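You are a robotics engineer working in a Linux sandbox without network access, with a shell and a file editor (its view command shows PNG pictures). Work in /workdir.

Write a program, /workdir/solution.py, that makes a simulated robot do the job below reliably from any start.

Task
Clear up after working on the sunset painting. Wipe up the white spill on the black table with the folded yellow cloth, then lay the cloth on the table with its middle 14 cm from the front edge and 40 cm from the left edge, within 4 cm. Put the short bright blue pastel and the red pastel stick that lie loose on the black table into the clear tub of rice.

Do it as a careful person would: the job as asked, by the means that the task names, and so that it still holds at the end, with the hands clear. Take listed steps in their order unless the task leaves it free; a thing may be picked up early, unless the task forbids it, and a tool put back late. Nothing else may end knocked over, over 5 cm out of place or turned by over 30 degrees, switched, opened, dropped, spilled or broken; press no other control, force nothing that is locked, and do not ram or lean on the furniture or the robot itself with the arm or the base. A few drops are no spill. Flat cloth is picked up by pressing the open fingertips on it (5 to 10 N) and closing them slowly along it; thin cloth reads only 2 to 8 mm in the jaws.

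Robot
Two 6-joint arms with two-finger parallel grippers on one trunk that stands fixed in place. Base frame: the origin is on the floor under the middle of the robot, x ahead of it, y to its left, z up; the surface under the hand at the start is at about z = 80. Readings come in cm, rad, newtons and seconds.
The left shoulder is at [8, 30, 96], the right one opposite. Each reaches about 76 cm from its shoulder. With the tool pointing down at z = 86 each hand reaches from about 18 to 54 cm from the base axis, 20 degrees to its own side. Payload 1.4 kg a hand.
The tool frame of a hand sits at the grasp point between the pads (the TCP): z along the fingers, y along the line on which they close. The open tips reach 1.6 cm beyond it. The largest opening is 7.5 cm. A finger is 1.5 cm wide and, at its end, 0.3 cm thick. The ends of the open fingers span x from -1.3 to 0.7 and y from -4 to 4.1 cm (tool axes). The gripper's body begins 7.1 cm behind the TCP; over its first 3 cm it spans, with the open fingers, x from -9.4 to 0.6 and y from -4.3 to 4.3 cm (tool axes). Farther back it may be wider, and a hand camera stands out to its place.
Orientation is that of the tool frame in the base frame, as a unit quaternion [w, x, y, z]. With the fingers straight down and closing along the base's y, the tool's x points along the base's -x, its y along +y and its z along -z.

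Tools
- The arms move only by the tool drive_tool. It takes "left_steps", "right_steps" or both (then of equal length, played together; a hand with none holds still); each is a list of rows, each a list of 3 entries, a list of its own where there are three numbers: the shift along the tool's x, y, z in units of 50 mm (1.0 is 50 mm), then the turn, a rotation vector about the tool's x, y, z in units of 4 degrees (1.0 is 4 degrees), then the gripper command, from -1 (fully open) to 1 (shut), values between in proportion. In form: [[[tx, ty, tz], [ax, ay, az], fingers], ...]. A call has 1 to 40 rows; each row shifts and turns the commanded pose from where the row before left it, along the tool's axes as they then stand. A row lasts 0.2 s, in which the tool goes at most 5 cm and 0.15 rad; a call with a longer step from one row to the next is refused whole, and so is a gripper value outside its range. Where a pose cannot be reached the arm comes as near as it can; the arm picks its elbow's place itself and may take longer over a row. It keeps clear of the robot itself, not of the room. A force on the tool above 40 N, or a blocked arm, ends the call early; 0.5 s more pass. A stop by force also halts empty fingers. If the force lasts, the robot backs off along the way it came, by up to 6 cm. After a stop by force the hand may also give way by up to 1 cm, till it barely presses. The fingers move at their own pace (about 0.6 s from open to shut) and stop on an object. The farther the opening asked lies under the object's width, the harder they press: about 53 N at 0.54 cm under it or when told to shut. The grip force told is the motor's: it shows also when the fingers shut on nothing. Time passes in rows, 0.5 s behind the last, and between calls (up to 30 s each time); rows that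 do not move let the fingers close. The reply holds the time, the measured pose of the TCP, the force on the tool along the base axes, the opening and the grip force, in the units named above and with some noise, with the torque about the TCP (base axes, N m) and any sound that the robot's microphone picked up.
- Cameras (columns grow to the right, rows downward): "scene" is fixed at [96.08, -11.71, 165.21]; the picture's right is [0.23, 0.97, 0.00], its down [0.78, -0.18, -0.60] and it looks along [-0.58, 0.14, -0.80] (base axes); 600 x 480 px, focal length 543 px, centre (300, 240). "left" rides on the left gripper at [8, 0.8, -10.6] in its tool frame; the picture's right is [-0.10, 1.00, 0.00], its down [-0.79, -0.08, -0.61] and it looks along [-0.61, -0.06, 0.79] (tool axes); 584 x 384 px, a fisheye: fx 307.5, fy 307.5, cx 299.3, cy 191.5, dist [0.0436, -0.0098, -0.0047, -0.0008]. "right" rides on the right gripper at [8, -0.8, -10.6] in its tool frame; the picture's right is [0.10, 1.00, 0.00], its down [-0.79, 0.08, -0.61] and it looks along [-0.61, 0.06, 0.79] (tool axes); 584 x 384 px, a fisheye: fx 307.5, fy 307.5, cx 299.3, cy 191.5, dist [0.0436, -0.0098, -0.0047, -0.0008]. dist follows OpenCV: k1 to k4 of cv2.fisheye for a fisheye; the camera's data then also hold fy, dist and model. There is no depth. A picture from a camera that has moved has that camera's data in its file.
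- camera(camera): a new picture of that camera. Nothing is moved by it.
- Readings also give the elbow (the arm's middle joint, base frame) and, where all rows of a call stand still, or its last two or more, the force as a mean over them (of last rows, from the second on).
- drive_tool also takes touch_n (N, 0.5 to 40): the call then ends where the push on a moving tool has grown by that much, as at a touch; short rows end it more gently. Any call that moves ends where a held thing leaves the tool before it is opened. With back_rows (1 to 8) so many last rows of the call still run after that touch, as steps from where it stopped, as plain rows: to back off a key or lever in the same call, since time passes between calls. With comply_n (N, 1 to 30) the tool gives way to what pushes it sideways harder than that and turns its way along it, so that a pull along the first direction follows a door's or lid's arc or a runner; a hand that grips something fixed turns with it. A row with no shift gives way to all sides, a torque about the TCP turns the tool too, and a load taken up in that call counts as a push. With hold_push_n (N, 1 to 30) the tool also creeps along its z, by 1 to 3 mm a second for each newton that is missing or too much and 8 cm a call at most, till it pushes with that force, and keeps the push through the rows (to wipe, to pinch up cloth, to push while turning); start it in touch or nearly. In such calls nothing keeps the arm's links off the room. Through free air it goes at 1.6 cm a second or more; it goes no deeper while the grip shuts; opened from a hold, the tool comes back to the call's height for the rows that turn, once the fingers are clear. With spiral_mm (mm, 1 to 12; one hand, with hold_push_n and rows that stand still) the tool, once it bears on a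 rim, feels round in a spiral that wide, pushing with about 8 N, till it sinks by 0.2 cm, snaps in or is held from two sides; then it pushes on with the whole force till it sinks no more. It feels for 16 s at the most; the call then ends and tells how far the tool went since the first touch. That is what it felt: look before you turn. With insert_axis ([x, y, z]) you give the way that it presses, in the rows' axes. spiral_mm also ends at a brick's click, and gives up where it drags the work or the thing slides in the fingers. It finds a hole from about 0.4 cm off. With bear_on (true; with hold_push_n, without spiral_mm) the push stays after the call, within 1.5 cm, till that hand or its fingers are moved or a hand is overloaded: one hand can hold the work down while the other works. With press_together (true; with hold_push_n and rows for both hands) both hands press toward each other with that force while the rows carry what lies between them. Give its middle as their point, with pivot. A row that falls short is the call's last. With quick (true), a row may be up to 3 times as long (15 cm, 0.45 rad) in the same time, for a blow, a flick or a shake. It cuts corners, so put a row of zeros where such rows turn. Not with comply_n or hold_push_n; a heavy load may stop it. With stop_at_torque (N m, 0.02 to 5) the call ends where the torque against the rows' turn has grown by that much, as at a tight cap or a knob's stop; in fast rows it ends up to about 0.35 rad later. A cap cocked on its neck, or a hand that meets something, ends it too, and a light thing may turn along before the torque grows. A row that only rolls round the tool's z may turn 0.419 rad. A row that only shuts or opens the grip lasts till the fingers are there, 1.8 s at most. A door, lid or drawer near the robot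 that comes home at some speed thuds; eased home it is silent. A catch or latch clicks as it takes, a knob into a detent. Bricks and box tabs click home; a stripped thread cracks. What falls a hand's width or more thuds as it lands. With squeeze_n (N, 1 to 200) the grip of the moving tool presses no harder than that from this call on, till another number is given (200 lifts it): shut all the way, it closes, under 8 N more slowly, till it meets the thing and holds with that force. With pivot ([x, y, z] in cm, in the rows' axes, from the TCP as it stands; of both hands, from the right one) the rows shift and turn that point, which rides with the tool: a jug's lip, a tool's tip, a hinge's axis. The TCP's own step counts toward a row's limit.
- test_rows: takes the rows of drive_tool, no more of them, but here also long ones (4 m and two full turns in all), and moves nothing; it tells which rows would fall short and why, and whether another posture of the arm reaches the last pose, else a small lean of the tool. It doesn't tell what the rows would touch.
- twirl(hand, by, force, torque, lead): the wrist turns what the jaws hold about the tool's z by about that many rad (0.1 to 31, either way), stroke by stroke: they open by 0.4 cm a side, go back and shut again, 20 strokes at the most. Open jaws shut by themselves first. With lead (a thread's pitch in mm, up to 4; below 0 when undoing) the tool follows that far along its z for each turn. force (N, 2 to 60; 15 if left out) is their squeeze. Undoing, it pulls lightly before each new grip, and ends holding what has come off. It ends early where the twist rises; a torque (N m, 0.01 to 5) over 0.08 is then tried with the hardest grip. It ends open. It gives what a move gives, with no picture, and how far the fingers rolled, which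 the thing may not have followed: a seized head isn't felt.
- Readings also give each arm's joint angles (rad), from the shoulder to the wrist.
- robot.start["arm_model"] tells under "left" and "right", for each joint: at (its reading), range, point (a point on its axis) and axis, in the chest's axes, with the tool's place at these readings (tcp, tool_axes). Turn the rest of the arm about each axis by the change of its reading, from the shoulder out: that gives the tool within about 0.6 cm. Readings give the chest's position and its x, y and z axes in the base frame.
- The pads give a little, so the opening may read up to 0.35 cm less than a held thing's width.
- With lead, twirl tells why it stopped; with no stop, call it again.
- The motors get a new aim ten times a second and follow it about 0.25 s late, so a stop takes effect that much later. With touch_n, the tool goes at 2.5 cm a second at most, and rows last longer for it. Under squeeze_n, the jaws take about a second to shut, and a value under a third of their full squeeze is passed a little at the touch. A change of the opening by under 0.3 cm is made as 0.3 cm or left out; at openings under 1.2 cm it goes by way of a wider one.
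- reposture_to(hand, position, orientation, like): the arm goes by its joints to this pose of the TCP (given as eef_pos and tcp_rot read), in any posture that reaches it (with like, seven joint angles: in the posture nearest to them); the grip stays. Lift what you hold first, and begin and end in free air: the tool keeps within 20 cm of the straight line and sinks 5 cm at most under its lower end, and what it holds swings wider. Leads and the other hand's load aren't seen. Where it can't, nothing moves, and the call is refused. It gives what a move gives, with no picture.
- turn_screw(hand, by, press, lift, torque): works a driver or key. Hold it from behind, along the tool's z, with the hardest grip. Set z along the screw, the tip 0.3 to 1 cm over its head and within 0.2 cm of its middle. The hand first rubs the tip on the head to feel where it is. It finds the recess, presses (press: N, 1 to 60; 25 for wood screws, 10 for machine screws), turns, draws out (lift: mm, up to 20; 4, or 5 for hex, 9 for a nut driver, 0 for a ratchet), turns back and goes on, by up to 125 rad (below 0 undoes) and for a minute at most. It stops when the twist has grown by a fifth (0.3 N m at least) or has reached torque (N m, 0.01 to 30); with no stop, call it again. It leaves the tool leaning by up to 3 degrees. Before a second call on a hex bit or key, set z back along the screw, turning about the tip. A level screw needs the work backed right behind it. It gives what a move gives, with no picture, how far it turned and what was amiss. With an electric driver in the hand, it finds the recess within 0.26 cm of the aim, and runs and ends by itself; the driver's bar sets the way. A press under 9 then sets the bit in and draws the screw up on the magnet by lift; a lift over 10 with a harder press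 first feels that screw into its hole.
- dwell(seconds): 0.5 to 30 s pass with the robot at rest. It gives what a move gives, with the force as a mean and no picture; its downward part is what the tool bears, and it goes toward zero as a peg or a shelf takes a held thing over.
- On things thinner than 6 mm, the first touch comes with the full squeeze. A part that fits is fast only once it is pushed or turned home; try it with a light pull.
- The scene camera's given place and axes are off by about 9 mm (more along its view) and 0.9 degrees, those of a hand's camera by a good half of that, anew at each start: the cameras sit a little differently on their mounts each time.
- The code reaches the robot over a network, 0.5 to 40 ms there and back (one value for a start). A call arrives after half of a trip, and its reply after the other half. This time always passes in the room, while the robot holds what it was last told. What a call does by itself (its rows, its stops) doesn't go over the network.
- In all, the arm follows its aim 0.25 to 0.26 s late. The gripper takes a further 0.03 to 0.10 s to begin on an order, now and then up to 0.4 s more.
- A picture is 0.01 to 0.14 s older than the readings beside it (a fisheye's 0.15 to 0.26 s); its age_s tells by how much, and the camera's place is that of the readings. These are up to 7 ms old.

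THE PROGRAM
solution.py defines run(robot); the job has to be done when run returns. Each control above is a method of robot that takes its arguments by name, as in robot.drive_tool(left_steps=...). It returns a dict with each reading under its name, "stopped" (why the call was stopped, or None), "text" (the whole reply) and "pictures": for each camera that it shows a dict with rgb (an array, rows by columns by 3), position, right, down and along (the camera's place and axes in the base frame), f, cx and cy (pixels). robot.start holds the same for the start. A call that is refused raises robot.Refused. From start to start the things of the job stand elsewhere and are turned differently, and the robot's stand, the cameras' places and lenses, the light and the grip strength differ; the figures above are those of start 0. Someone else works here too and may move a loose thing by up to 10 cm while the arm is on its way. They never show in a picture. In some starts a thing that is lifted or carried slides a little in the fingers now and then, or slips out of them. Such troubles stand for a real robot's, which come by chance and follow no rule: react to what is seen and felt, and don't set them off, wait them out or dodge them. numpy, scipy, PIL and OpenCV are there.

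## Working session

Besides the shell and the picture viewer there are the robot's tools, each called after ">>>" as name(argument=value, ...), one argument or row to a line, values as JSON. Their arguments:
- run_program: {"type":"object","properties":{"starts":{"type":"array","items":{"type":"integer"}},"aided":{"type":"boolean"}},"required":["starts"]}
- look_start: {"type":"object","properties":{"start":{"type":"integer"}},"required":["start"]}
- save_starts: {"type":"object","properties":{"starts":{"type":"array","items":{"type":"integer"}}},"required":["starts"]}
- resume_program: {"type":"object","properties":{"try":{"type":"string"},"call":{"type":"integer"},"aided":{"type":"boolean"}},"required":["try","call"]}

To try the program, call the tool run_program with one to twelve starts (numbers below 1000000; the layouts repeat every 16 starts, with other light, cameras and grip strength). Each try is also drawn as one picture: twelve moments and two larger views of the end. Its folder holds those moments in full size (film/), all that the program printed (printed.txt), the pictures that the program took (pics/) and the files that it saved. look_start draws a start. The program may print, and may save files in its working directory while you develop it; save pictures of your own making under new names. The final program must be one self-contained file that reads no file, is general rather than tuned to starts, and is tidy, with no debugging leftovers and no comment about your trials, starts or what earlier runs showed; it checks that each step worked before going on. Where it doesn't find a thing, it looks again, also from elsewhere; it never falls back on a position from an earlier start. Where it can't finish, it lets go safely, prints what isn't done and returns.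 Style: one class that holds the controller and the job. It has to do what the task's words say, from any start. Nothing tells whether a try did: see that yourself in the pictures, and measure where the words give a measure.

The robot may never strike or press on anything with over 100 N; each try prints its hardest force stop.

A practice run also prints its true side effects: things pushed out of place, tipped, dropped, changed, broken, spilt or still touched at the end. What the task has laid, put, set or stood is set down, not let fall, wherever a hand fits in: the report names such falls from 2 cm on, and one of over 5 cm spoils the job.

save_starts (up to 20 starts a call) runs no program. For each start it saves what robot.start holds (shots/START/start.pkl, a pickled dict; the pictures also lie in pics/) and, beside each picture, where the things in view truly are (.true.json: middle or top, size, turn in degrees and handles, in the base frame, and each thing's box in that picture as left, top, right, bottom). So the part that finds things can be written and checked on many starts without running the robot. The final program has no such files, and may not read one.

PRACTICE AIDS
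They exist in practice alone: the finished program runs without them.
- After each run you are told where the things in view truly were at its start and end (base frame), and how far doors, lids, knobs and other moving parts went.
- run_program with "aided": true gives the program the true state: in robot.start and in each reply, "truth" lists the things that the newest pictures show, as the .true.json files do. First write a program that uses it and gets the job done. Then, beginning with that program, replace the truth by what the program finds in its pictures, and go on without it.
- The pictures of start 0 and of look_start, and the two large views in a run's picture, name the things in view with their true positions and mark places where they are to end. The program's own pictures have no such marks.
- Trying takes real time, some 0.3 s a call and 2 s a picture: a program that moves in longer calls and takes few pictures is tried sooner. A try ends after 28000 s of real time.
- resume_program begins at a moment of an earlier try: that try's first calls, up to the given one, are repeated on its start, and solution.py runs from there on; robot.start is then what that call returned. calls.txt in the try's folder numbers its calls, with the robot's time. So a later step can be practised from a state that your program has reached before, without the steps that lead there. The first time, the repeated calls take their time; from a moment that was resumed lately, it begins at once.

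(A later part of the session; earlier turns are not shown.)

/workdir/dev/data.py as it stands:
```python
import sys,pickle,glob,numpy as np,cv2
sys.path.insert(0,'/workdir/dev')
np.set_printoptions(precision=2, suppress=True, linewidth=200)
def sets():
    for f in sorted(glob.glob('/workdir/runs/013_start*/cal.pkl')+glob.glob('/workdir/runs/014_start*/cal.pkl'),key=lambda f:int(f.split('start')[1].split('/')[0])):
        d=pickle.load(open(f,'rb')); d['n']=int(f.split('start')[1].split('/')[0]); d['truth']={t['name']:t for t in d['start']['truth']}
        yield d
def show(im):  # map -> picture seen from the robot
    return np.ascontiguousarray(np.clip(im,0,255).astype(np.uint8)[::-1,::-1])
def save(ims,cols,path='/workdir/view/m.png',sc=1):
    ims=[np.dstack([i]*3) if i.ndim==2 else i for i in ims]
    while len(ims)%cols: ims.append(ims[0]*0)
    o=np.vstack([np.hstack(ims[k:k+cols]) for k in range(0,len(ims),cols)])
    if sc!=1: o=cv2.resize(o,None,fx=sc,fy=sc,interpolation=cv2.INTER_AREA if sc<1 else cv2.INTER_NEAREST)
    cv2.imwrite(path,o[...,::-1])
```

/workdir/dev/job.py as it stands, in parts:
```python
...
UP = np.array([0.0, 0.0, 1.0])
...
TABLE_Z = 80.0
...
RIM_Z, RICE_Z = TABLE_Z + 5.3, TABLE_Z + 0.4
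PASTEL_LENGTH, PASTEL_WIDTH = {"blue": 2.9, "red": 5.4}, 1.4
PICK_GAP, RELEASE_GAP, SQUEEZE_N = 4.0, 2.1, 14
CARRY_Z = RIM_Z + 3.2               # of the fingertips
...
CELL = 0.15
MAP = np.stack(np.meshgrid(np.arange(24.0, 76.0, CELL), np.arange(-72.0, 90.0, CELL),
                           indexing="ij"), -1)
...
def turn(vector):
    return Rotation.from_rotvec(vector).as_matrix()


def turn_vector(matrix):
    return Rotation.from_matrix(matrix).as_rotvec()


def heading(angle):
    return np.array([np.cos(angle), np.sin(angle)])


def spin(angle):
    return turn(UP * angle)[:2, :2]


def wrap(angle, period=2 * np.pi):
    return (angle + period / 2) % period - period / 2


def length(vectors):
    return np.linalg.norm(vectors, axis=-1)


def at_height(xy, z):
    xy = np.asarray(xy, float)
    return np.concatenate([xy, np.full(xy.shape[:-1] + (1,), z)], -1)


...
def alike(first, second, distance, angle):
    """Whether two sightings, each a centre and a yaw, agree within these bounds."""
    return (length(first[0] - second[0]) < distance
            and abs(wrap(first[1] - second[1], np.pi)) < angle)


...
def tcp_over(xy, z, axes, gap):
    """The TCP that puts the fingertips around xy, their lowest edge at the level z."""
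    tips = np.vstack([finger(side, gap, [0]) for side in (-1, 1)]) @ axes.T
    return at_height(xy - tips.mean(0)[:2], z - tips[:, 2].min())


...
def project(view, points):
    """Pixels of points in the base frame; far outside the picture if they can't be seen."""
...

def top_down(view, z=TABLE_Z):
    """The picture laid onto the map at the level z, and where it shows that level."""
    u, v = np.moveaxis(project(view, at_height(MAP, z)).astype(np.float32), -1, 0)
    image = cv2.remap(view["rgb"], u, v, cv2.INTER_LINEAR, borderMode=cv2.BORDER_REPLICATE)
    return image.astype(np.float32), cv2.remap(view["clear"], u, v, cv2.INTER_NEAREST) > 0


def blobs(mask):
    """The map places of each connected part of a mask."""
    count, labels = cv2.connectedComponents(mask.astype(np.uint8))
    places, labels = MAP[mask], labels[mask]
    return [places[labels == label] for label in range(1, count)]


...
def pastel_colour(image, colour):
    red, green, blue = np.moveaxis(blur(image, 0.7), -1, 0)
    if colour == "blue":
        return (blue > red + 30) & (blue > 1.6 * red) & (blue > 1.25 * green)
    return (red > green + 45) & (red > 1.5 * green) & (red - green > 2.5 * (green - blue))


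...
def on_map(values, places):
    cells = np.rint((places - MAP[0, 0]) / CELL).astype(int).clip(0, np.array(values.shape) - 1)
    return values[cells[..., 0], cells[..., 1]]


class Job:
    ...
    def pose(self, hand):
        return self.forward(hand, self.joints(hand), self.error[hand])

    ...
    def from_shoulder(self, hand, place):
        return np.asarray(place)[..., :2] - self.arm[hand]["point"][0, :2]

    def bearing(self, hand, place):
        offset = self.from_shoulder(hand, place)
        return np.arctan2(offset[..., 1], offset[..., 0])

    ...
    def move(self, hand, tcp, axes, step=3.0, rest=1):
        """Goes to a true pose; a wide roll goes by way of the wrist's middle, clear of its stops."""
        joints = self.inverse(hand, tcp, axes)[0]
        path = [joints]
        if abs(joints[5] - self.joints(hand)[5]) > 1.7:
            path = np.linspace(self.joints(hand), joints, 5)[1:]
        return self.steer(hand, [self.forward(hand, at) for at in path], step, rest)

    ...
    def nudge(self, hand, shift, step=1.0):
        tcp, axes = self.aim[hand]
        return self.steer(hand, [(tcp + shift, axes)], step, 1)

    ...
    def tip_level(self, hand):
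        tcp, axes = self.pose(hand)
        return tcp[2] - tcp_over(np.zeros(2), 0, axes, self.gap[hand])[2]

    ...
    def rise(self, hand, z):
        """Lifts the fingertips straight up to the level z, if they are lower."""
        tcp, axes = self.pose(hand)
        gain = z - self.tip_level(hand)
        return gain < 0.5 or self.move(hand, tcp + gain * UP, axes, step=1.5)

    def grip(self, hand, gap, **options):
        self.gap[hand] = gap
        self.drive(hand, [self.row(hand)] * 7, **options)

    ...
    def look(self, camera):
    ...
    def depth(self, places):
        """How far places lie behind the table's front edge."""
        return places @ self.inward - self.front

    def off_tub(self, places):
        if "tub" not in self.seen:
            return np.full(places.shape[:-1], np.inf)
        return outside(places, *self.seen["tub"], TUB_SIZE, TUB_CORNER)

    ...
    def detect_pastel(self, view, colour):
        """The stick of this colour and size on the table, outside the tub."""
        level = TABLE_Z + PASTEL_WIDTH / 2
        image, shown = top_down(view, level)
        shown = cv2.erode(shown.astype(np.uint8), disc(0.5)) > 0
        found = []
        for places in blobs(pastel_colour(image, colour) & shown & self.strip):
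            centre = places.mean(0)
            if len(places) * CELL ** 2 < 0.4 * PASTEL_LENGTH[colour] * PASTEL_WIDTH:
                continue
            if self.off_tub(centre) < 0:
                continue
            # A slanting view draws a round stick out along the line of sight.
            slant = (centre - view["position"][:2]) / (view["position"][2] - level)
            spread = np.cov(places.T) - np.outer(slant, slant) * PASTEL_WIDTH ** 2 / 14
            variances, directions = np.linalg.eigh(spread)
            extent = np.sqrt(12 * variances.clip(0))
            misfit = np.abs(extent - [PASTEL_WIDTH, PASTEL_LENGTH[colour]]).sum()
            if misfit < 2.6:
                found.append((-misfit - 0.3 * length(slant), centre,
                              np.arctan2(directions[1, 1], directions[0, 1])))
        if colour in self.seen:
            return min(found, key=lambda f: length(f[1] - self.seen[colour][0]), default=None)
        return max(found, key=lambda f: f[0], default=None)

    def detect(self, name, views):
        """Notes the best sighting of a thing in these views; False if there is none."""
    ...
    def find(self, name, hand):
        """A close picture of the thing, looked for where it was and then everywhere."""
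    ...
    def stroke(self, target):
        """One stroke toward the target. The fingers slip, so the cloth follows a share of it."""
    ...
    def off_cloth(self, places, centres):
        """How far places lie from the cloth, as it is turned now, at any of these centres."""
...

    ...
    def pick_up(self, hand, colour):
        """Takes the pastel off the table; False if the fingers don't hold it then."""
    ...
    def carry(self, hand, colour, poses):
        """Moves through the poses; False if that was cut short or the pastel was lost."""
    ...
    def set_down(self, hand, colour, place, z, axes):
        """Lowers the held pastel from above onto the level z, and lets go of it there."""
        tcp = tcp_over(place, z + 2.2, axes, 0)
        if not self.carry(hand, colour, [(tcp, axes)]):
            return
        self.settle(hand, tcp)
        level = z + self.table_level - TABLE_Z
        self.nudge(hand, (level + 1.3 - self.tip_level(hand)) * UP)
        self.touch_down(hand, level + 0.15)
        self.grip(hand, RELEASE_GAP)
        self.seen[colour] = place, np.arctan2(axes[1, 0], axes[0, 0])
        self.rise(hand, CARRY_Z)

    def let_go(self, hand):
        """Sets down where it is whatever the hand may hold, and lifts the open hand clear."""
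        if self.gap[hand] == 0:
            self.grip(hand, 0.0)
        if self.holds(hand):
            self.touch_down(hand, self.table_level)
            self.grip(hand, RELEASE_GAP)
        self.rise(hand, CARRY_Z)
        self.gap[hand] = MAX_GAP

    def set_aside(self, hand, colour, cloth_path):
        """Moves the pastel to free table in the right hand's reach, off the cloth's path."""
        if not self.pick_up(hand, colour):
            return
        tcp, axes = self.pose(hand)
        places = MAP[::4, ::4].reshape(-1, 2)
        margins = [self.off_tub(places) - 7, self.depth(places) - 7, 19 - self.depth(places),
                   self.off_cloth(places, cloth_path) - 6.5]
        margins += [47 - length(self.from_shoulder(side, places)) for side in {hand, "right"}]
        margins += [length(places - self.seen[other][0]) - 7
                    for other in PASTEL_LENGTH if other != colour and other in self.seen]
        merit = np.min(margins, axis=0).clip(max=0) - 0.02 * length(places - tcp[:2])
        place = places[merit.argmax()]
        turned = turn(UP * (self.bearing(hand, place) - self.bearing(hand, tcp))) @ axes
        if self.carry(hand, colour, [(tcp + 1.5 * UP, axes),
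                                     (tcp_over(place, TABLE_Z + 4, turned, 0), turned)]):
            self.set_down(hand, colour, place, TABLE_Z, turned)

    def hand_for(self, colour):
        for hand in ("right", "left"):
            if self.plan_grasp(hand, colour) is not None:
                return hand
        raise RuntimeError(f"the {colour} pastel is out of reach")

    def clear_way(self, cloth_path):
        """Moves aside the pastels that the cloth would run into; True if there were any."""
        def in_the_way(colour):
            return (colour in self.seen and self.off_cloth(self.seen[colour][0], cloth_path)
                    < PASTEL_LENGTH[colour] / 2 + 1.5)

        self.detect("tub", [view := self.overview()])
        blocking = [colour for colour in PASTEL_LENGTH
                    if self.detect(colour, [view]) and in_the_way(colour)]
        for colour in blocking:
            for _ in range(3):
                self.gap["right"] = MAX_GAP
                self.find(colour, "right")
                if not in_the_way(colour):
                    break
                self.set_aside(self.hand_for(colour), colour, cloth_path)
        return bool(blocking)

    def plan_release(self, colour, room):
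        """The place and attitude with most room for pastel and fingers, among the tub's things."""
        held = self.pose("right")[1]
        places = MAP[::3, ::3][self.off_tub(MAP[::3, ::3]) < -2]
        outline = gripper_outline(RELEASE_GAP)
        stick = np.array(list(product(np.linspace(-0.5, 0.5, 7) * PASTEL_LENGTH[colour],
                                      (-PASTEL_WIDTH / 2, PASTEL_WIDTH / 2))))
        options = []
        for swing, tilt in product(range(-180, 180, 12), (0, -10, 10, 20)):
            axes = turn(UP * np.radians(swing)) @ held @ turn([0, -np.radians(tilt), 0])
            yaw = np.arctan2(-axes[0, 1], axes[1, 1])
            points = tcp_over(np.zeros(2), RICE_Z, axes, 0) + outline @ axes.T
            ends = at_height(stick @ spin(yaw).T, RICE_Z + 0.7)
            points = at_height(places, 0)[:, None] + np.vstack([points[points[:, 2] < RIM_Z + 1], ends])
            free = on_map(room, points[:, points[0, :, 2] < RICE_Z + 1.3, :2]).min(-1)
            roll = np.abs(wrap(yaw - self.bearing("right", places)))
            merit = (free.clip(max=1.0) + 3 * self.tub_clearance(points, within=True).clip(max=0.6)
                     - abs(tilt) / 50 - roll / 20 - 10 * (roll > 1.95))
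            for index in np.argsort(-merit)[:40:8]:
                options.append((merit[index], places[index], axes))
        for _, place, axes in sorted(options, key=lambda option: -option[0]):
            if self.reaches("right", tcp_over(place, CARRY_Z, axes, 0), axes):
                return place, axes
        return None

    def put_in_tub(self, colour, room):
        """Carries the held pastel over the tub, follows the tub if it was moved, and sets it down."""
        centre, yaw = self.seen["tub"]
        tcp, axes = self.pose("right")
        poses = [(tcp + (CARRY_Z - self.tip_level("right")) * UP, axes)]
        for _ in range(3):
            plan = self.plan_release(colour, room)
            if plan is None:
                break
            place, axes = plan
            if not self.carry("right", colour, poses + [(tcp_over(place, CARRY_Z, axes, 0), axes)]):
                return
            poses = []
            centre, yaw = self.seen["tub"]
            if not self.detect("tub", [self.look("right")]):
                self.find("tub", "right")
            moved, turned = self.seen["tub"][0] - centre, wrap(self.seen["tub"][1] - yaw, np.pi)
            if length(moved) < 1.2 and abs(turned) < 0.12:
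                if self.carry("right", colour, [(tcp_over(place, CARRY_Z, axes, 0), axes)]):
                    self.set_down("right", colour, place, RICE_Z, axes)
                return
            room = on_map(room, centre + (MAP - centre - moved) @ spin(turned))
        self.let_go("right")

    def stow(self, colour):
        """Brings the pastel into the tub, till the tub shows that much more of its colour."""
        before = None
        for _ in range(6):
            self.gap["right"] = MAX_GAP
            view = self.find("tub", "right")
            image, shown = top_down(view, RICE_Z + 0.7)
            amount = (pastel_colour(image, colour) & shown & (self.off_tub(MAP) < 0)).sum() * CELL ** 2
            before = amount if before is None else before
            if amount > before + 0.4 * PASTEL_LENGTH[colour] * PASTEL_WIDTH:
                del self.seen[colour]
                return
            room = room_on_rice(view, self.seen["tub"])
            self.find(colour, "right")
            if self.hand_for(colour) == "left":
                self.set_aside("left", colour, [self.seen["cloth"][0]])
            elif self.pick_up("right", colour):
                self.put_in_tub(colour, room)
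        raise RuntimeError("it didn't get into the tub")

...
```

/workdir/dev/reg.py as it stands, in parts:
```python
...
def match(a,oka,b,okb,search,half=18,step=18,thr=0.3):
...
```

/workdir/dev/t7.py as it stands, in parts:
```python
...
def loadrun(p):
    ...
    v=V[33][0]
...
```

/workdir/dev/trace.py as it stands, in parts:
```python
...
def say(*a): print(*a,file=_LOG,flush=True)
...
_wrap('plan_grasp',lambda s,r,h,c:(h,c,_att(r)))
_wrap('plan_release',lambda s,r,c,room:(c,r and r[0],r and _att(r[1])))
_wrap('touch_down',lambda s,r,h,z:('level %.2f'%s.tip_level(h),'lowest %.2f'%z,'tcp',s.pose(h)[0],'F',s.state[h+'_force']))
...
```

View /workdir/view/m.png

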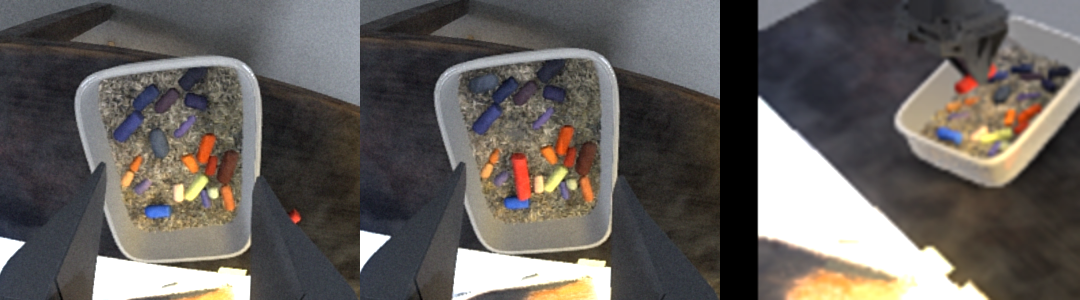

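```bash
cd /workdir/dev; python - <<'E'
s=open('job.py').read()
old=s[s.index("def top_down("):s.index("def blobs(")]
new='''def top_down(view, z=TABLE_Z):
    """The picture laid onto the map at the level z, and where it shows that level well."""
    u, v = np.moveaxis(project(view, at_height(MAP, z)).astype(np.float32), -1, 0)
    image = cv2.remap(view["rgb"], u, v, cv2.INTER_LINEAR, borderMode=cv2.BORDER_REPLICATE)
    clear = cv2.remap(view["clear"], u, v, cv2.INTER_NEAREST) > 0
    steep = length(MAP - view["position"][:2]) < 2.2 * (view["position"][2] - z)
    return image.astype(np.float32), clear & steep


'''
s=s.replace(old,new)
old=s[s.index("        for places in blobs(pastel_colour(image, colour) & shown & self.strip):"):s.index("            # A slanting view")]
new='''        for places in blobs(pastel_colour(image, colour) & shown):
            centre = places.mean(0)
            if (len(places) * CELL ** 2 < 0.4 * PASTEL_LENGTH[colour] * PASTEL_WIDTH
                    or not on_map(self.strip, centre) or self.off_tub(centre) < 0):
                continue
'''
s=s.replace(old,new)
old=s[s.index("        self.seen[colour] = place, np.arctan2(axes[1, 0], axes[0, 0])"):s.index("    def let_go(")]
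new='''        self.seen[colour] = place, np.arctan2(axes[1, 0], axes[0, 0])
        self.nudge(hand, 1.8 * UP)
        self.gap[hand] = RELEASE_GAP + 1
        self.rise(hand, CARRY_Z)

'''
s=s.replace(old,new)
old=s[s.index("    def set_aside(self"):s.index("    def hand_for(")]
new='''    def put_on_table(self, hand, colour, cloth_path):
        """Sets the held pastel on free table in the right hand's reach, off the cloth's path."""
        tcp, axes = self.pose(hand)
        places = MAP[::4, ::4].reshape(-1, 2)
        margins = [self.off_tub(places) - 7, self.depth(places) - 7, 19 - self.depth(places),
                   self.off_cloth(places, cloth_path) - 6.5]
        margins += [47 - length(self.from_shoulder(side, places)) for side in {hand, "right"}]
        margins += [length(places - self.seen[other][0]) - 7
                    for other in PASTEL_LENGTH if other != colour and other in self.seen]
        merit = np.min(margins, axis=0).clip(max=0) - 0.02 * length(places - tcp[:2])
        place = places[merit.argmax()]
        turned = turn(UP * (self.bearing(hand, place) - self.bearing(hand, tcp))) @ axes
        z = CARRY_Z if self.off_tub(np.linspace(tcp[:2], place)).min() < 5 else TABLE_Z + 4
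        if self.carry(hand, colour, [(tcp + (z - self.tip_level(hand)) * UP, axes),
                                     (tcp_over(place, z, turned, 0), turned)]):
            self.set_down(hand, colour, place, TABLE_Z, turned)

    def set_aside(self, colour, cloth_path):
        hand = self.hand_for(colour)
        if self.pick_up(hand, colour):
            self.put_on_table(hand, colour, cloth_path)

'''
s=s.replace(old,new)
s=s.replace("self.set_aside(self.hand_for(colour), colour, cloth_path)","self.set_aside(colour, cloth_path)")
s=s.replace('''self.set_aside("left", colour, [self.seen["cloth"][0]])''','''self.set_aside(colour, [self.seen["cloth"][0]])''')
old=s[s.index("    def put_in_tub(self"):s.index("    def stow(")]
new='''    def put_in_tub(self, colour, room):
        """Carries the held pastel over the tub, following it if it was moved, and sets it down."""
        tcp, axes = self.pose("right")
        poses = [(tcp + (CARRY_Z - self.tip_level("right")) * UP, axes)]
        for _ in range(3):
            plan = self.plan_release(colour, room, axes)
            if plan is None:
                break
            place, release_axes = plan
            over_tub = tcp_over(place, CARRY_Z, release_axes, 0), release_axes
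            if not self.carry("right", colour, poses + [over_tub]):
                return
            poses, before = [], self.seen["tub"]
            if not (self.detect("tub", [self.look("right")])
                    and alike(self.seen["tub"], before, 1.2, 0.12)):
                self.find("tub", "right")
            if alike(self.seen["tub"], before, 1.2, 0.12):
                if self.carry("right", colour, [over_tub]):
                    self.set_down("right", colour, place, RICE_Z, release_axes)
                return
            centre, yaw = self.seen["tub"]
            room = on_map(room, before[0] + (MAP - centre) @ spin(wrap(yaw - before[1], np.pi)))
        self.put_on_table("right", colour, [self.seen["cloth"][0]])

'''
s=s.replace(old,new)
s=s.replace('''    def plan_release(self, colour, room):
        """The place and attitude with most room for pastel and fingers, among the tub's things."""
        held = self.pose("right")[1]
''','''    def plan_release(self, colour, room, held):
        """The place and attitude with most room for pastel and fingers, among the tub's things."""
''')
open('job.py','w').write(s)
t=open('trace.py').read()
t=t.replace("lambda s,r,c,room:","lambda s,r,c,room,h:")
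open('trace.py','w').write(t)
E
cat > faults.py <<'E'

# ======== fault injection (development only) ========
_seed=[0]
def _inject():
    st={'pick':0,'tub':0,'stroke':0,'slip':0}
    rng=np.random.default_rng(_seed[0])
    mode=_seed[0]%3
    say('FAULT MODE',mode)
    def off(r): return r*heading(rng.uniform(0,6.28))
    pick=Job.pick_up; put=Job.put_in_tub; stroke=Job.stroke; carry=Job.carry
    def p(s,h,c):
        st['pick']+=1
        if mode==0 and st['pick'] in (1,3):
            while True:
                q=s.seen[c][0]+off(rng.uniform(4,10))
                if 2<s.depth(q)<23 and s.off_tub(q)>4: break
            s.seen[c]=q,s.seen[c][1]+rng.uniform(-.5,.5); say('FAULT pastel believed at',q)
        return pick(s,h,c)
    def t(s,c,room):
        st['tub']+=1
        if mode==0:
            while True:
                d=off(rng.uniform(3,10))
                if 8<s.depth(s.seen['tub'][0]+d)<18: break
            room=on_map(room,MAP-d); s.seen['tub']=s.seen['tub'][0]+d,s.seen['tub'][1]; say('FAULT tub believed at',s.seen['tub'])
        st['intub']=True
        try: return put(s,c,room)
        finally: st['intub']=False
    def k(s,target):
        st['stroke']+=1
        if mode==0 and st['stroke'] in (1,9):
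            while True:
                q=s.seen['cloth'][0]+off(rng.uniform(5,10))
                if 8<s.depth(q)<18: break
            s.seen['cloth']=q,s.seen['cloth'][1]; say('FAULT cloth believed at',q)
        return stroke(s,target)
    def c(s,h,col,poses):
        if mode>0 and st.get('intub') and len(poses)==2 and st['tub'] in (1,3):
            s.move(h,*poses[0],step=2.0)
            line=np.linspace(poses[0][0],poses[1][0],60); d=s.off_tub(line[:,:2])
            i=np.argmin(np.abs(d-(2.0 if mode==1 else 6)))
            r=turn(turn_vector(poses[1][1]@poses[0][1].T)*i/60)@poses[0][1]
            s.move(h,line[i],r,step=2.0); say('FAULT slip at',line[i])
            s.grip(h,2.5); s.grip(h,0.0)
            poses=[(line[i],r)]
        return carry(s,h,col,poses)
    Job.pick_up,Job.put_in_tub,Job.stroke,Job.carry=p,t,k,c
_run0=run
def run(robot):
    _seed[0]=int(robot.start['pictures']['scene']['rgb'].sum())%1000
    _inject(); _run0(robot)
E
cat job.py trace.py faults.py > ../solution.py; python -c "import ast;ast.parse(open('/workdir/solution.py').read())"; cat > t12.py <<'E'
from t7 import *
import re
# re-run detectors on logged views
for p in ('018_start21','018_start94','018_start25','017_start6','017_start3','018_start15'):
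    j,V,d=loadrun(p); bad=0;tot=0
    for l in open(f'/workdir/runs/{p}/log.txt'):
        m=re.match(r'(\d+) \d+s detect (\w+) (\w+) .*true \(\[([-\d.]+), ([-\d.]+)',l)
        if not m or int(m[1])<37 or int(m[1]) not in V: continue
        v,s=V[int(m[1])]; j.seen=dict(s); r=j.detect(m[2],[v]); tot+=1
        e=length(j.seen[m[2]][0]-[float(m[4]),float(m[5])]) if r else None
        if (e is None and 'NONE' not in l) or (e and e>1.3) : print(p,m[1],m[2],m[3],e)
    print(p,tot)
E
python t12.py
```

```text
018_start21 36
018_start94 164 tub right 1.4000000000002188
018_start94 199 tub right 1.4317821063281018
018_start94 236 blue scene None
018_start94 242 blue scene None
018_start94 48
018_start25 36
017_start6 30
017_start3 26
018_start15 31
```

>>> run_program(
  starts=[1,3,6,8,10,12,15],
  aided=true,
)

```text
start 1: the program ran to its end; ended at 366 s after 227 calls; force stops 0; side effects: none; picture: runs/019_start1/film.png
truly, at the start (base frame, cm): folded cleaning cloth middle [47.3, 31.0, 81.0], turned 33.0 degrees; work table top [76.5, 4.6, 80.0], turned -90.0 degrees; cobalt pastel middle [48.6, -9.6, 80.6], turned 125.0 degrees; rice tub middle [47.0, -34.0, 82.6], turned -15.0 degrees; scarlet pastel middle [56.5, -7.6, 80.6], turned 138.0 degrees; pink pastel middle [43.1, -32.5, 80.9], turned -20.0 degrees; lavender pastel middle [41.2, -35.0, 80.8], turned -6.0 degrees; yellow pastel middle [43.0, -34.6, 80.9], turned -54.0 degrees; mauve pastel middle [45.1, -29.5, 80.9], turned -62.0 degrees; pale green pastel middle [41.7, -36.0, 80.9], turned -3.0 degrees; terracotta pastel middle [40.4, -37.3, 80.9], turned -5.0 degrees; peach pastel middle [46.6, -28.3, 80.9], turned -52.0 degrees; orange pastel middle [46.0, -35.0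, 80.9], turned -173.0 degrees; tangerine pastel middle [48.0, -30.0, 80.8], turned -52.0 degrees; brown pastel middle [44.3, -38.3, 81.1], turned -33.0 degrees; slate grey pastel middle [49.3, -33.1, 81.1], turned -8.0 degrees
truly, at the end (base frame, cm): folded cleaning cloth middle [47.9, 32.2, 81.0], turned 41.0 degrees; work table top [76.5, 4.6, 80.0], turned -90.0 degrees; cobalt pastel middle [46.3, -31.9, 81.3], turned -177.0 degrees; rice tub middle [47.0, -34.0, 82.6], turned -15.0 degrees; scarlet pastel middle [41.5, -29.7, 81.7], turned 71.0 degrees; terracotta pastel middle [40.4, -37.3, 80.9], turned -5.0 degrees; yellow pastel middle [43.0, -34.6, 80.9], turned -54.0 degrees; brown pastel middle [44.3, -38.4, 81.1], turned -33.0 degrees; red pastel middle [45.0, -36.9, 80.9], turned -31.0 degrees; vermilion pastel middle [47.1, -37.0, 80.9], turned -35.0 degrees; mauve pastel middle [45.0, -29.1, 80.9], turned -61.0 degrees; peach pastel middle [46.7, -28.3, 80.9], turned -53.0 degrees; tangerine pastel middle [48.2, -30.1, 81.0], turned -49.0 degrees; slate grey pastel middle [49.5, -33.2, 81.1], turned -6.0 degrees; violet pastel middle [49.9, -35.9, 80.8], turned -61.0 degrees; deep violet pastel middle [51.9, -37.7, 81.0], turned -125.0 degrees
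The spill is wiped up, the cloth lies at its place and both pastels are in the tub.

start 3: the program ran to its end; ended at 320 s after 196 calls; force stops 0; side effects: none; picture: runs/019_start3/film.png
truly, at the start (base frame, cm): folded cleaning cloth middle [44.6, 27.9, 81.0], turned -110.0 degrees; work table top [76.5, 9.6, 80.0], turned -90.0 degrees; cobalt pastel middle [49.3, -13.2, 80.6], turned 134.0 degrees; rice tub middle [48.6, -28.7, 82.6], turned -79.0 degrees; scarlet pastel middle [56.0, -10.5, 80.6], turned -100.0 degrees; brown pastel middle [43.5, -28.2, 81.1], turned -97.0 degrees; red pastel middle [45.1, -28.2, 80.9], turned -95.0 degrees; vermilion pastel middle [46.0, -30.1, 80.9], turned -99.0 degrees; terracotta pastel middle [42.8, -24.2, 80.9], turned -69.0 degrees; pale green pastel middle [44.5, -24.9, 80.9], turned -67.0 degrees; orange pastel middle [47.2, -28.2, 80.9], turned 123.0 degrees; yellow pastel middle [46.3, -25.4, 80.9], turned -118.0 degrees; lavender pastel middle [45.2, -23.9, 80.8], turned -70.0 degrees; violet pastel middle [48.1, -32.1, 80.8], turned -125.0 degrees; deep violet pastel middle [47.4, -34.8, 81.0], turned 171.0 degrees; pink pastel middle [48.2, -24.5, 80.9], turned -84.0 degrees
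truly, at the end (base frame, cm): folded cleaning cloth middle [48.0, 37.3, 81.0], turned -120.0 degrees; work table top [76.5, 9.6, 80.0], turned -90.0 degrees; cobalt pastel middle [50.3, -23.7, 81.4], turned 105.0 degrees; rice tub middle [48.6, -28.7, 82.6], turned -79.0 degrees; scarlet pastel middle [50.0, -26.8, 81.5], turned -64.0 degrees; brown pastel middle [43.5, -28.2, 81.1], turned -97.0 degrees; deep violet pastel middle [47.4, -34.8, 81.0], turned 171.0 degrees; vermilion pastel middle [46.0, -30.1, 80.9], turned -98.0 degrees; black pastel middle [48.0, -37.0, 81.0], turned -129.0 degrees; red pastel middle [45.1, -28.3, 80.9], turned -94.0 degrees; terracotta pastel middle [42.7, -24.2, 80.9], turned -70.0 degrees; pale green pastel middle [44.2, -24.9, 80.9], turned -72.0 degrees; orange pastel middle [47.1, -28.3, 80.9], turned 122.0 degrees; yellow pastel middle [45.9, -25.4, 81.0], turned -106.0 degrees; aubergine pastel middle [50.0, -34.6, 80.9], turned -128.0 degrees; lavender pastel middle [44.9, -23.9, 80.8], turned -78.0 degrees
The spill is wiped up, the cloth lies at its place and both pastels are in the tub.

start 6: the program ran to its end; ended at 398 s after 250 calls; force stops 0; side effects: none; picture: runs/019_start6/film.png
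truly, at the start (base frame, cm): folded cleaning cloth middle [48.5, 29.5, 81.0], turned -64.0 degrees; work table top [81.5, -0.4, 80.0], turned -90.0 degrees; cobalt pastel middle [39.5, -10.9, 80.6], turned -5.0 degrees; rice tub middle [52.6, -39.6, 82.6], turned 117.0 degrees; scarlet pastel middle [60.7, -24.2, 80.6], turned 172.0 degrees; navy pastel middle [47.8, -34.7, 80.9], turned 64.0 degrees; aubergine pastel middle [49.6, -34.3, 80.9], turned 68.0 degrees; indigo pastel middle [47.1, -37.9, 81.0], turned 67.0 degrees; black pastel middle [50.9, -31.4, 81.0], turned 67.0 degrees; deep violet pastel middle [52.0, -33.4, 81.0], turned 7.0 degrees; slate grey pastel middle [50.4, -38.5, 81.1], turned 125.0 degrees; violet pastel middle [52.1, -36.2, 80.8], turned 71.0 degrees; peach pastel middle [48.7, -43.7, 80.9], turned 81.0 degrees; vermilion pastel middle [54.7, -37.5, 80.9], turned 98.0 degrees; orange pastel middle [54.0, -39.7, 80.9], turned -40.0 degrees; mauve pastel middle [50.5, -44.0, 80.9], turned 70.0 degrees
truly, at the end (base frame, cm): folded cleaning cloth middle [53.1, 28.2, 81.0], turned -52.0 degrees; work table top [81.5, -0.4, 80.0], turned -90.0 degrees; cobalt pastel middle [52.1, -41.3, 81.4], turned -33.0 degrees; rice tub middle [52.6, -39.6, 82.6], turned 117.0 degrees; scarlet pastel middle [53.0, -35.4, 81.8], turned -134.0 degrees; indigo pastel middle [47.1, -37.9, 81.0], turned 67.0 degrees; navy pastel middle [47.8, -34.7, 80.9], turned 64.0 degrees; peach pastel middle [48.6, -43.7, 80.9], turned 81.0 degrees; tangerine pastel middle [49.0, -41.6, 80.8], turned 80.0 degrees; aubergine pastel middle [49.6, -34.3, 80.9], turned 68.0 degrees; slate grey pastel middle [50.4, -38.5, 81.1], turned 125.0 degrees; mauve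 pastel middle [50.4, -44.2, 80.9], turned 71.0 degrees; black pastel middle [50.9, -31.4, 81.0], turned 67.0 degrees; violet pastel middle [52.1, -36.2, 80.8], turned 72.0 degrees; deep violet pastel middle [52.0, -33.4, 81.0], turned 7.0 degrees; orange pastel middle [54.1, -39.5, 80.9], turned -41.0 degrees
The spill is wiped up, the cloth lies at its place and both pastels are in the tub.

start 8: the program ran to its end; ended at 381 s after 236 calls; force stops 0; side effects: none; picture: runs/019_start8/film.png
truly, at the start (base frame, cm): folded cleaning cloth middle [45.7, 21.6, 81.0], turned -64.0 degrees; work table top [76.5, -0.4, 80.0], turned -90.0 degrees; cobalt pastel middle [49.5, -26.4, 80.6], turned -106.0 degrees; rice tub middle [44.7, -45.7, 82.6], turned -67.0 degrees; scarlet pastel middle [51.3, -19.9, 80.6], turned -153.0 degrees; lavender pastel middle [40.3, -41.8, 80.8], turned -57.0 degrees; pink pastel middle [43.4, -41.7, 80.9], turned -72.0 degrees; terracotta pastel middle [38.0, -42.6, 80.9], turned -57.0 degrees; pale green pastel middle [39.8, -42.9, 80.9], turned -54.0 degrees; yellow pastel middle [41.8, -43.0, 80.9], turned -105.0 degrees; mauve pastel middle [47.1, -41.4, 80.9], turned -113.0 degrees; peach pastel middle [48.9, -41.8, 80.9], turned -103.0 degrees; red pastel middle [41.2, -46.0, 80.9], turned -82.0 degrees; orange pastel middle [43.3, -45.6, 80.9], turned 136.0 degrees; brown pastel middle [39.7, -46.4, 81.1], turned -84.0 degrees; tangerine pastel middle [48.4, -44.0, 80.8], turned -103.0 degrees
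truly, at the end (base frame, cm): folded cleaning cloth middle [47.7, 27.5, 81.0], turned -44.0 degrees; work table top [76.5, -0.4, 80.0], turned -90.0 degrees; cobalt pastel middle [45.3, -42.8, 81.3], turned -158.0 degrees; rice tub middle [44.6, -45.6, 82.6], turned -66.0 degrees; scarlet pastel middle [45.1, -39.2, 81.6], turned -92.0 degrees; terracotta pastel middle [37.9, -42.6, 80.9], turned -56.0 degrees; pale green pastel middle [39.6, -42.8, 80.9], turned -53.0 degrees; lavender pastel middle [40.0, -41.7, 80.8], turned -60.0 degrees; brown pastel middle [39.6, -46.3, 81.1], turned -84.0 degrees; yellow pastel middle [41.4, -42.9, 80.9], turned -94.0 degrees; red pastel middle [41.1, -45.9, 80.9], turned -81.0 degrees; pink pastel middle [42.6, -41.1, 80.9], turned -79.0 degrees; orange pastel middle [43.2, -45.5, 80.9], turned 137.0 degrees; vermilion pastel middle [42.4, -47.5, 80.9], turned -86.0 degrees; mauve pastel middle [47.2, -41.2, 80.9], turned -111.0 degrees; violet pastel middle [44.9, -49.1, 80.8], turned -112.0 degrees
The spill is wiped up, the cloth lies at its place and both pastels are in the tub.

start 10: the program ran to its end; ended at 331 s after 203 calls; force stops 0; side effects: stick cobalt on the floor; picture: runs/019_start10/film.png
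truly, at the start (base frame, cm): folded cleaning cloth middle [53.2, 32.6, 81.0], turned -127.0 degrees; work table top [81.5, 4.6, 80.0], turned -90.0 degrees; cobalt pastel middle [39.9, -20.4, 80.6], turned -162.0 degrees; rice tub middle [51.2, -37.5, 82.6], turned 160.0 degrees; scarlet pastel middle [46.7, -14.0, 80.6], turned -143.0 degrees; black pastel middle [44.3, -32.7, 81.0], turned 110.0 degrees; deep violet pastel middle [46.6, -33.4, 81.0], turned 50.0 degrees; aubergine pastel middle [45.4, -35.7, 80.9], turned 112.0 degrees; navy pastel middle [44.3, -37.2, 80.9], turned 107.0 degrees; violet pastel middle [48.5, -35.4, 80.8], turned 115.0 degrees; indigo pastel middle [46.1, -40.0, 81.0], turned 110.0 degrees; slate grey pastel middle [48.8, -38.2, 81.1], turned 168.0 degrees; vermilion pastel middle [51.3, -34.5, 80.9], turned 141.0 degrees; orange pastel middle [52.3, -36.6, 80.9], turned 3.0 degrees; red pastel middle [53.4, -34.7, 80.9], turned 145.0 degrees; brown pastel middle [54.2, -33.4, 81.1], turned 143.0 degrees
truly, at the end (base frame, cm): folded cleaning cloth middle [53.0, 32.2, 81.0], turned -119.0 degrees; work table top [81.5, 4.6, 80.0], turned -90.0 degrees; rice tub middle [51.2, -37.5, 82.6], turned 161.0 degrees; scarlet pastel middle [53.8, -39.6, 81.7], turned 134.0 degrees; navy pastel middle [44.3, -37.2, 80.9], turned 107.0 degrees; black pastel middle [44.3, -32.7, 81.0], turned 110.0 degrees; aubergine pastel middle [45.4, -35.7, 80.9], turned 112.0 degrees; indigo pastel middle [46.1, -40.0, 81.0], turned 110.0 degrees; deep violet pastel middle [46.6, -33.4, 81.0], turned 50.0 degrees; slate grey pastel middle [48.8, -38.2, 81.1], turned 168.0 degrees; violet pastel middle [48.5, -35.4, 80.8], turned 115.0 degrees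; tangerine pastel middle [50.0, -41.4, 80.8], turned 124.0 degrees; peach pastel middle [51.2, -43.2, 80.9], turned 124.0 degrees; vermilion pastel middle [51.4, -34.5, 80.9], turned 141.0 degrees; orange pastel middle [52.3, -36.5, 80.9], turned 3.0 degrees; mauve pastel middle [52.7, -42.2, 80.9], turned 114.0 degrees
Not done: putting away the blue pastel: the blue pastel can't be found.

start 12: the program ran to its end; ended at 399 s after 249 calls; force stops 0; side effects: none; picture: runs/019_start12/film.png
truly, at the start (base frame, cm): folded cleaning cloth middle [49.4, 29.7, 81.0], turned -21.0 degrees; work table top [81.5, 4.6, 80.0], turned -90.0 degrees; cobalt pastel middle [41.4, -13.1, 80.6], turned 136.0 degrees; rice tub middle [47.8, -35.6, 82.6], turned -27.0 degrees; scarlet pastel middle [49.4, -11.8, 80.6], turned 128.0 degrees; pink pastel middle [44.2, -33.4, 80.9], turned -32.0 degrees; lavender pastel middle [42.0, -35.4, 80.8], turned -18.0 degrees; yellow pastel middle [43.8, -35.4, 80.9], turned -66.0 degrees; pale green pastel middle [42.2, -36.5, 80.9], turned -15.0 degrees; mauve pastel middle [46.9, -30.8, 80.9], turned -74.0 degrees; terracotta pastel middle [40.7, -37.5, 80.9], turned -17.0 degrees; peach pastel middle [48.6, -29.9, 80.9], turned -63.0 degrees; orange pastel middle [46.6, -36.4, 80.9], turned 175.0 degrees; red pastel middle [45.3, -38.1, 80.9], turned -43.0 degrees; tangerine pastel middle [49.5, -31.9, 80.8], turned -64.0 degrees; brown pastel middle [44.3, -39.3, 81.1], turned -45.0 degrees
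truly, at the end (base frame, cm): folded cleaning cloth middle [52.6, 36.0, 81.0], turned -30.0 degrees; work table top [81.5, 4.6, 80.0], turned -90.0 degrees; cobalt pastel middle [43.2, -30.0, 81.4], turned 135.0 degrees; rice tub middle [47.8, -35.6, 82.6], turned -27.0 degrees; scarlet pastel middle [50.0, -35.0, 82.5], turned 168.0 degrees; terracotta pastel middle [40.7, -37.5, 80.9], turned -17.0 degrees; pale green pastel middle [42.2, -36.5, 80.9], turned -15.0 degrees; lavender pastel middle [42.0, -35.4, 80.8], turned -18.0 degrees; yellow pastel middle [43.8, -35.4, 80.9], turned -66.0 degrees; brown pastel middle [44.3, -39.3, 81.1], turned -45.0 degrees; pink pastel middle [44.2, -33.4, 80.9], turned -32.0 degrees; red pastel middle [45.3, -38.1, 80.9], turned -43.0 degrees; orange pastel middle [46.6, -36.4, 80.9], turned 175.0 degrees; vermilion pastel middle [47.3, -38.5, 80.9], turned -47.0 degrees; mauve pastel middle [46.9, -30.8, 80.9], turned -74.0 degrees; violet pastel middle [50.2, -38.1, 80.8], turned -73.0 degrees
The spill is wiped up, the cloth lies at its place and both pastels are in the tub.

start 15: the program ran to its end; ended at 369 s after 233 calls; force stops 0; side effects: none; picture: runs/019_start15/film.png
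truly, at the start (base frame, cm): folded cleaning cloth middle [47.5, 29.1, 81.0], turned -145.0 degrees; work table top [81.5, 4.6, 80.0], turned -90.0 degrees; cobalt pastel middle [45.0, -7.3, 80.6], turned -37.0 degrees; rice tub middle [49.3, -37.0, 82.6], turned -110.0 degrees; scarlet pastel middle [56.6, -20.8, 80.6], turned -47.0 degrees; brown pastel middle [45.2, -34.0, 81.1], turned -127.0 degrees; terracotta pastel middle [46.5, -30.2, 80.9], turned -100.0 degrees; pale green pastel middle [47.7, -31.6, 80.9], turned -97.0 degrees; red pastel middle [46.5, -34.8, 80.9], turned -125.0 degrees; lavender pastel middle [48.8, -31.2, 80.8], turned -100.0 degrees; vermilion pastel middle [46.3, -36.9, 80.9], turned -129.0 degrees; yellow pastel middle [49.0, -33.0, 80.9], turned -148.0 degrees; orange pastel middle [48.4, -35.9, 80.9], turned 93.0 degrees; pink pastel middle [51.0, -33.2, 80.9], turned -115.0 degrees; violet pastel middle [47.2, -39.7, 80.8], turned -155.0 degrees; deep violet pastel middle [45.2, -41.6, 81.0], turned 140.0 degrees
truly, at the end (base frame, cm): folded cleaning cloth middle [53.3, 30.5, 81.0], turned -139.0 degrees; work table top [81.5, 4.6, 80.0], turned -90.0 degrees; cobalt pastel middle [54.4, -31.8, 81.4], turned -123.0 degrees; rice tub middle [49.3, -37.0, 82.6], turned -110.0 degrees; scarlet pastel middle [52.0, -35.6, 81.7], turned 25.0 degrees; black pastel middle [44.5, -43.9, 81.0], turned -160.0 degrees; deep violet pastel middle [45.2, -41.6, 81.0], turned 140.0 degrees; brown pastel middle [45.2, -34.0, 81.1], turned -127.0 degrees; vermilion pastel middle [46.3, -36.9, 80.9], turned -129.0 degrees; red pastel middle [46.5, -34.8, 80.9], turned -125.0 degrees; violet pastel middle [47.2, -39.7, 80.8], turned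 -155.0 degrees; aubergine pastel middle [47.5, -42.8, 80.9], turned -158.0 degrees; terracotta pastel middle [46.5, -30.2, 80.9], turned -100.0 degrees; orange pastel middle [48.3, -35.9, 80.9], turned 93.0 degrees; pale green pastel middle [47.7, -31.6, 80.9], turned -97.0 degrees; navy pastel middle [49.0, -43.9, 80.9], turned -163.0 degrees
The spill is wiped up, the cloth lies at its place and both pastels are in the tub.
```

```bash
cd /workdir; cp dev/job.py dev/job_v2.py; for n in 1 3 6 8 10 12 15; do echo == $n; grep -E "FAULT|pick_up|NONE|STOP|detect (blue|red) (right|left)" runs/019_start$n/log.txt | grep -v "scene NONE" | sed 's/detect //; s/ right//; s/| true//; s/, 80.6\]//; s/[0-9]*s //' | cut -c1-70 | head -22 | paste -sd';' | cut -c1-1100; done; for n in 12 15; do grep "cloth left\|goal" runs/019_start$n/log.txt | sed -n '1p' ;  grep "cloth left" runs/019_start$n/log.txt | tail -5 | cut -c1-90; done
```

```text
== 1
FAULT MODE 1;103 blue [48.5 -9.7] 124  ([48.6, -9.6, 125.0, 0);106 blue [48.5 -9.8] 124  ([48.6, -9.6, 125.0, 0);118 pick_up blue True ([48.0, -9.8, 82.7], 126.0, 1);FAULT slip at [ 43.  -23.6  90.1];128 blue [ 42.3 -22.7] 139  ([42.5, -22.7, 139.0, 0);131 blue [ 42.  -23.3] 137  ([42.5, -22.7, 139.0, 0);143 pick_up blue True ([42.5, -22.5, 82.8], 130.0, 0);165 red [56.7 -7.4] 137  ([56.5, -7.6, 138.0, 0);168 red [56.5 -7.8] 137  ([56.5, -7.6, 138.0, 0);179 pick_up red True ([56.4, -7.5, 82.3], 141.0, 2);FAULT slip at [ 45.2 -24.7  90.3];190 red [ 46.4 -23.6] -174  ([46.4, -23.6, -175.0, 0);193 red [ 46.  -23.9] -173  ([46.4, -23.6, -175.0, 0);205 pick_up red True ([45.9, -23.4, 82.7], -173.0, 2)
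== 3
FAULT MODE 0;FAULT cloth believed at [45.3 34. ];99 blue [ 49.2 -13.2] 135  ([49.3, -13.2, 134.0, 0);FAULT pastel believed at [ 43.2 -11.9];102 blue [ 49.  -13.4] 134  ([49.3, -13.2, 134.0, 0);106 blue [ 49.  -13.5] 134  ([49.3, -13.2, 134.0, 0);119 pick_up blue True ([48.2, -13.5, 82.5], 119.0, 1);FAULT tub believed at (array([ 50.5, -30.6]), np.float64(1.78023583703;144 red [ 55.9 -10.3] 79  ([56.0, -10.5, -100.0, 0);147 red [ 55.8 -10.6] 80  ([56.0, -10.5, -100.0, 0);161 pick_up red True ([54.9, -10.6, 82.5], -101.0, 25);FAULT tub believed at (array([ 44.1, -31.7]), np.float64(1.78023583703;164 tub NONE  ([48.6, -28.7, 82.6], -79.0, 0);166 tub NONE  ([48.6, -28.7, 82.6], -79.0, 0)
== 6
FAULT MODE 2;115 blue [ 39.2 -10.9] 174  ([39.5, -10.9, -5.0, 0);118 blue [ 39.  -10.9] 174  ([39.5, -10.9, -5.0, 0);131 pick_up blue True ([44.1, -10.3, 83.4], -6.0, 5);FAULT slip at [ 47.1 -23.5  90.3];141 blue [ 48.7 -25.9] -155  ([49.0, -25.6, 80.7], 31.0, 106);144 blue [ 48.4 -26.2] -156  ([49.0, -25.6, 80.7], 31.0, 106);156 pick_up blue True ([48.5, -25.6, 82.7], 26.0, 105);183 red [ 60.1 -24.3] 172  ([60.7, -24.2, 172.0, 0);186 red [ 60.  -24.5] 172  ([60.7, -24.2, 172.0, 0);199 pick_up red True ([60.2, -24.0, 82.3], 172.0, 2);FAULT slip at [ 58.9 -25.   90.2];209 red [ 59.1 -24.5] 178  ([59.6, -24.3, 178.0, 0);212 red [ 59.  -24.6] 178  ([59.6, -24.3, 178.0, 0);227 pick_up red True ([59.1, -24.1, 82.3], 179.0, 2)
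== 8
FAULT MODE 1;109 blue [ 49.2 -26.6] 76  ([49.5, -26.4, -106.0, 0);112 blue [ 49.3 -26.7] 75  ([49.5, -26.4, -106.0, 0);124 pick_up blue True ([48.6, -26.4, 82.7], -102.0, 1);FAULT slip at [ 46.5 -32.   90.1];134 blue [ 45.2 -31.8] -172  ([45.5, -31.7, 80.7], -171.0, 26);137 blue [ 45.4 -32. ] -173  ([45.5, -31.7, 80.7], -171.0, 26);149 pick_up blue True ([45.2, -31.4, 82.8], -177.0, 2);172 red [ 51.1 -20. ] -153  ([51.3, -19.9, -153.0, 0);175 red [ 51.2 -19.9] -153  ([51.3, -19.9, -153.0, 0);186 pick_up red True ([51.1, -19.6, 83.1], -154.0, 1);FAULT slip at [ 46.3 -32.1  90.2];196 red [ 46.2 -31.9] 180  ([46.5, -31.8, 179.0, 0);199 red [ 46.5 -31.8] 179  ([46.5, -31.8, 179.0, 0);210 pick_up red True ([46.4, -31.4, 82.7], 172.0, 1);213 tub NONE  ([44.7, -45.7, 82.6], -66.0, 0)
== 10
FAULT MODE 1;115 blue [ 39.8 -20.4] -161  ([39.9, -20.4, -162.0, 0);118 blue [ 39.9 -20.5] -162  ([39.9, -20.4, -162.0, 0);130 pick_up blue True ([39.7, -20.4, 82.7], -176.0, 1);FAULT slip at [ 44.1 -26.3  90.1];140 blue NONE  ([48.0, -49.4, 0.6], 59.0, 177);144 blue left NONE  ([48.0, -49.4, 0.6], 59.0, 177);146 blue left NONE  ([48.0, -49.4, 0.6], 59.0, 177);148 blue left NONE  ([48.0, -49.4, 0.6], 59.0, 177);150 blue left NONE  ([48.0, -49.4, 0.6], 59.0, 177);153 blue NONE  ([48.0, -49.4, 0.6], 59.0, 177);155 blue NONE  ([48.0, -49.4, 0.6], 59.0, 177);157 blue NONE  ([48.0, -49.4, 0.6], 59.0, 177);159 blue NONE  ([48.0, -49.4, 0.6], 59.0, 177);164 red [ 46.7 -13.9] -143  ([46.7, -14.0, -143.0, 0);167 red [ 46.6 -13.9] -143  ([46.7, -14.0, -143.0, 0);179 pick_up red True ([46.1, -13.7, 82.6], -143.0, 1)
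== 12
FAULT MODE 2;127 blue [ 41.1 -12.9] 137  ([41.4, -13.1, 136.0, 0);130 blue [ 41.3 -13.1] 134  ([41.4, -13.1, 136.0, 0);142 pick_up blue True ([45.3, -13.0, 83.8], 136.0, 0);FAULT slip at [ 44.  -19.1  90.1];152 blue [ 43.9 -18.7] 136  ([44.2, -18.9, 136.0, 0);155 blue [ 44.1 -18.9] 135  ([44.2, -18.9, 136.0, 0);167 pick_up blue True ([43.6, -19.1, 82.8], 134.0, 1);188 red [ 49.2 -11.5] 129  ([49.4, -11.8, 128.0, 0);191 red [ 49.5 -11.8] 129  ([49.4, -11.8, 128.0, 0);204 pick_up red True ([49.0, -12.0, 82.4], 129.0, 1);FAULT slip at [ 48.1 -20.9  90.1];214 red [ 46.5 -18.3] 169  ([46.7, -18.5, 80.7], 167.0, 103);217 red [ 46.6 -18.4] 169  ([46.7, -18.5, 80.7], 167.0, 103);232 pick_up red True ([46.5, -18.4, 82.7], 168.0, 103)
== 15
FAULT MODE 2;103 blue [44.9 -7. ] 141  ([45.0, -7.3, -37.0, 0);106 blue [45.2 -7.2] 143  ([45.0, -7.3, -37.0, 0);119 pick_up blue True ([45.0, -7.4, 82.7], -38.0, 1);FAULT slip at [ 49.4 -19.7  90.1];129 blue [ 47.4 -21.9] 82  ([47.5, -22.2, 82.0, 147);132 blue [ 47.1 -22.1] 82  ([47.5, -22.2, 82.0, 147);144 pick_up blue True ([46.4, -22.2, 82.6], 81.0, 175);168 red [ 56.7 -20.5] 133  ([56.6, -20.8, -47.0, 0);171 red [ 56.7 -20.8] 132  ([56.6, -20.8, -47.0, 0);184 pick_up red True ([57.0, -20.7, 83.7], -46.0, 0);FAULT slip at [ 56.1 -22.   90.2];194 red [ 57.4 -21.5] 122  ([57.5, -21.7, -58.0, 0);197 red [ 57.5 -21.7] 122  ([57.5, -21.7, -58.0, 0);213 pick_up red True ([57.2, -21.8, 82.9], -57.0, 0)
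35 50s measure_goal front 37.9 angle 0.5 goal [51.6 36.9]
104 190s detect cloth left [51. 30.] 69 | true ([52.0, 29.4, 81.0], -24.0, 0)
110 201s detect cloth left [51.6 32.7] 63 | true ([52.4, 32.3, 81.0], -26.0, 0)
116 212s detect cloth left [51.6 34.5] 63 | true ([52.5, 34.0, 81.0], -28.0, 0)
122 222s detect cloth left [51.6 36.3] 60 | true ([52.6, 36.0, 81.0], -30.0, 0)
248 397s detect cloth left [51.6 36.3] 60 | true ([52.6, 36.0, 81.0], -30.0, 0)
35 50s measure_goal front 38.1 angle -0.5 goal [52.3 31.5]
82 147s detect cloth left [52.2 22.8] 51 | true ([52.8, 22.3, 81.0], -131.0, 0)
86 151s detect cloth left [51.9 22.8] 48 | true ([52.8, 22.3, 81.0], -131.0, 0)
92 163s detect cloth left [52.8 30. ] 42 | true ([53.5, 29.4, 81.0], -137.0, 0)
98 172s detect cloth left [52.5 31.2] 42 | true ([53.3, 30.5, 81.0], -139.0, 0)
232 367s detect cloth left [52.5 31.2] 42 | true ([53.3, 30.5, 81.0], -139.0, 0)
```

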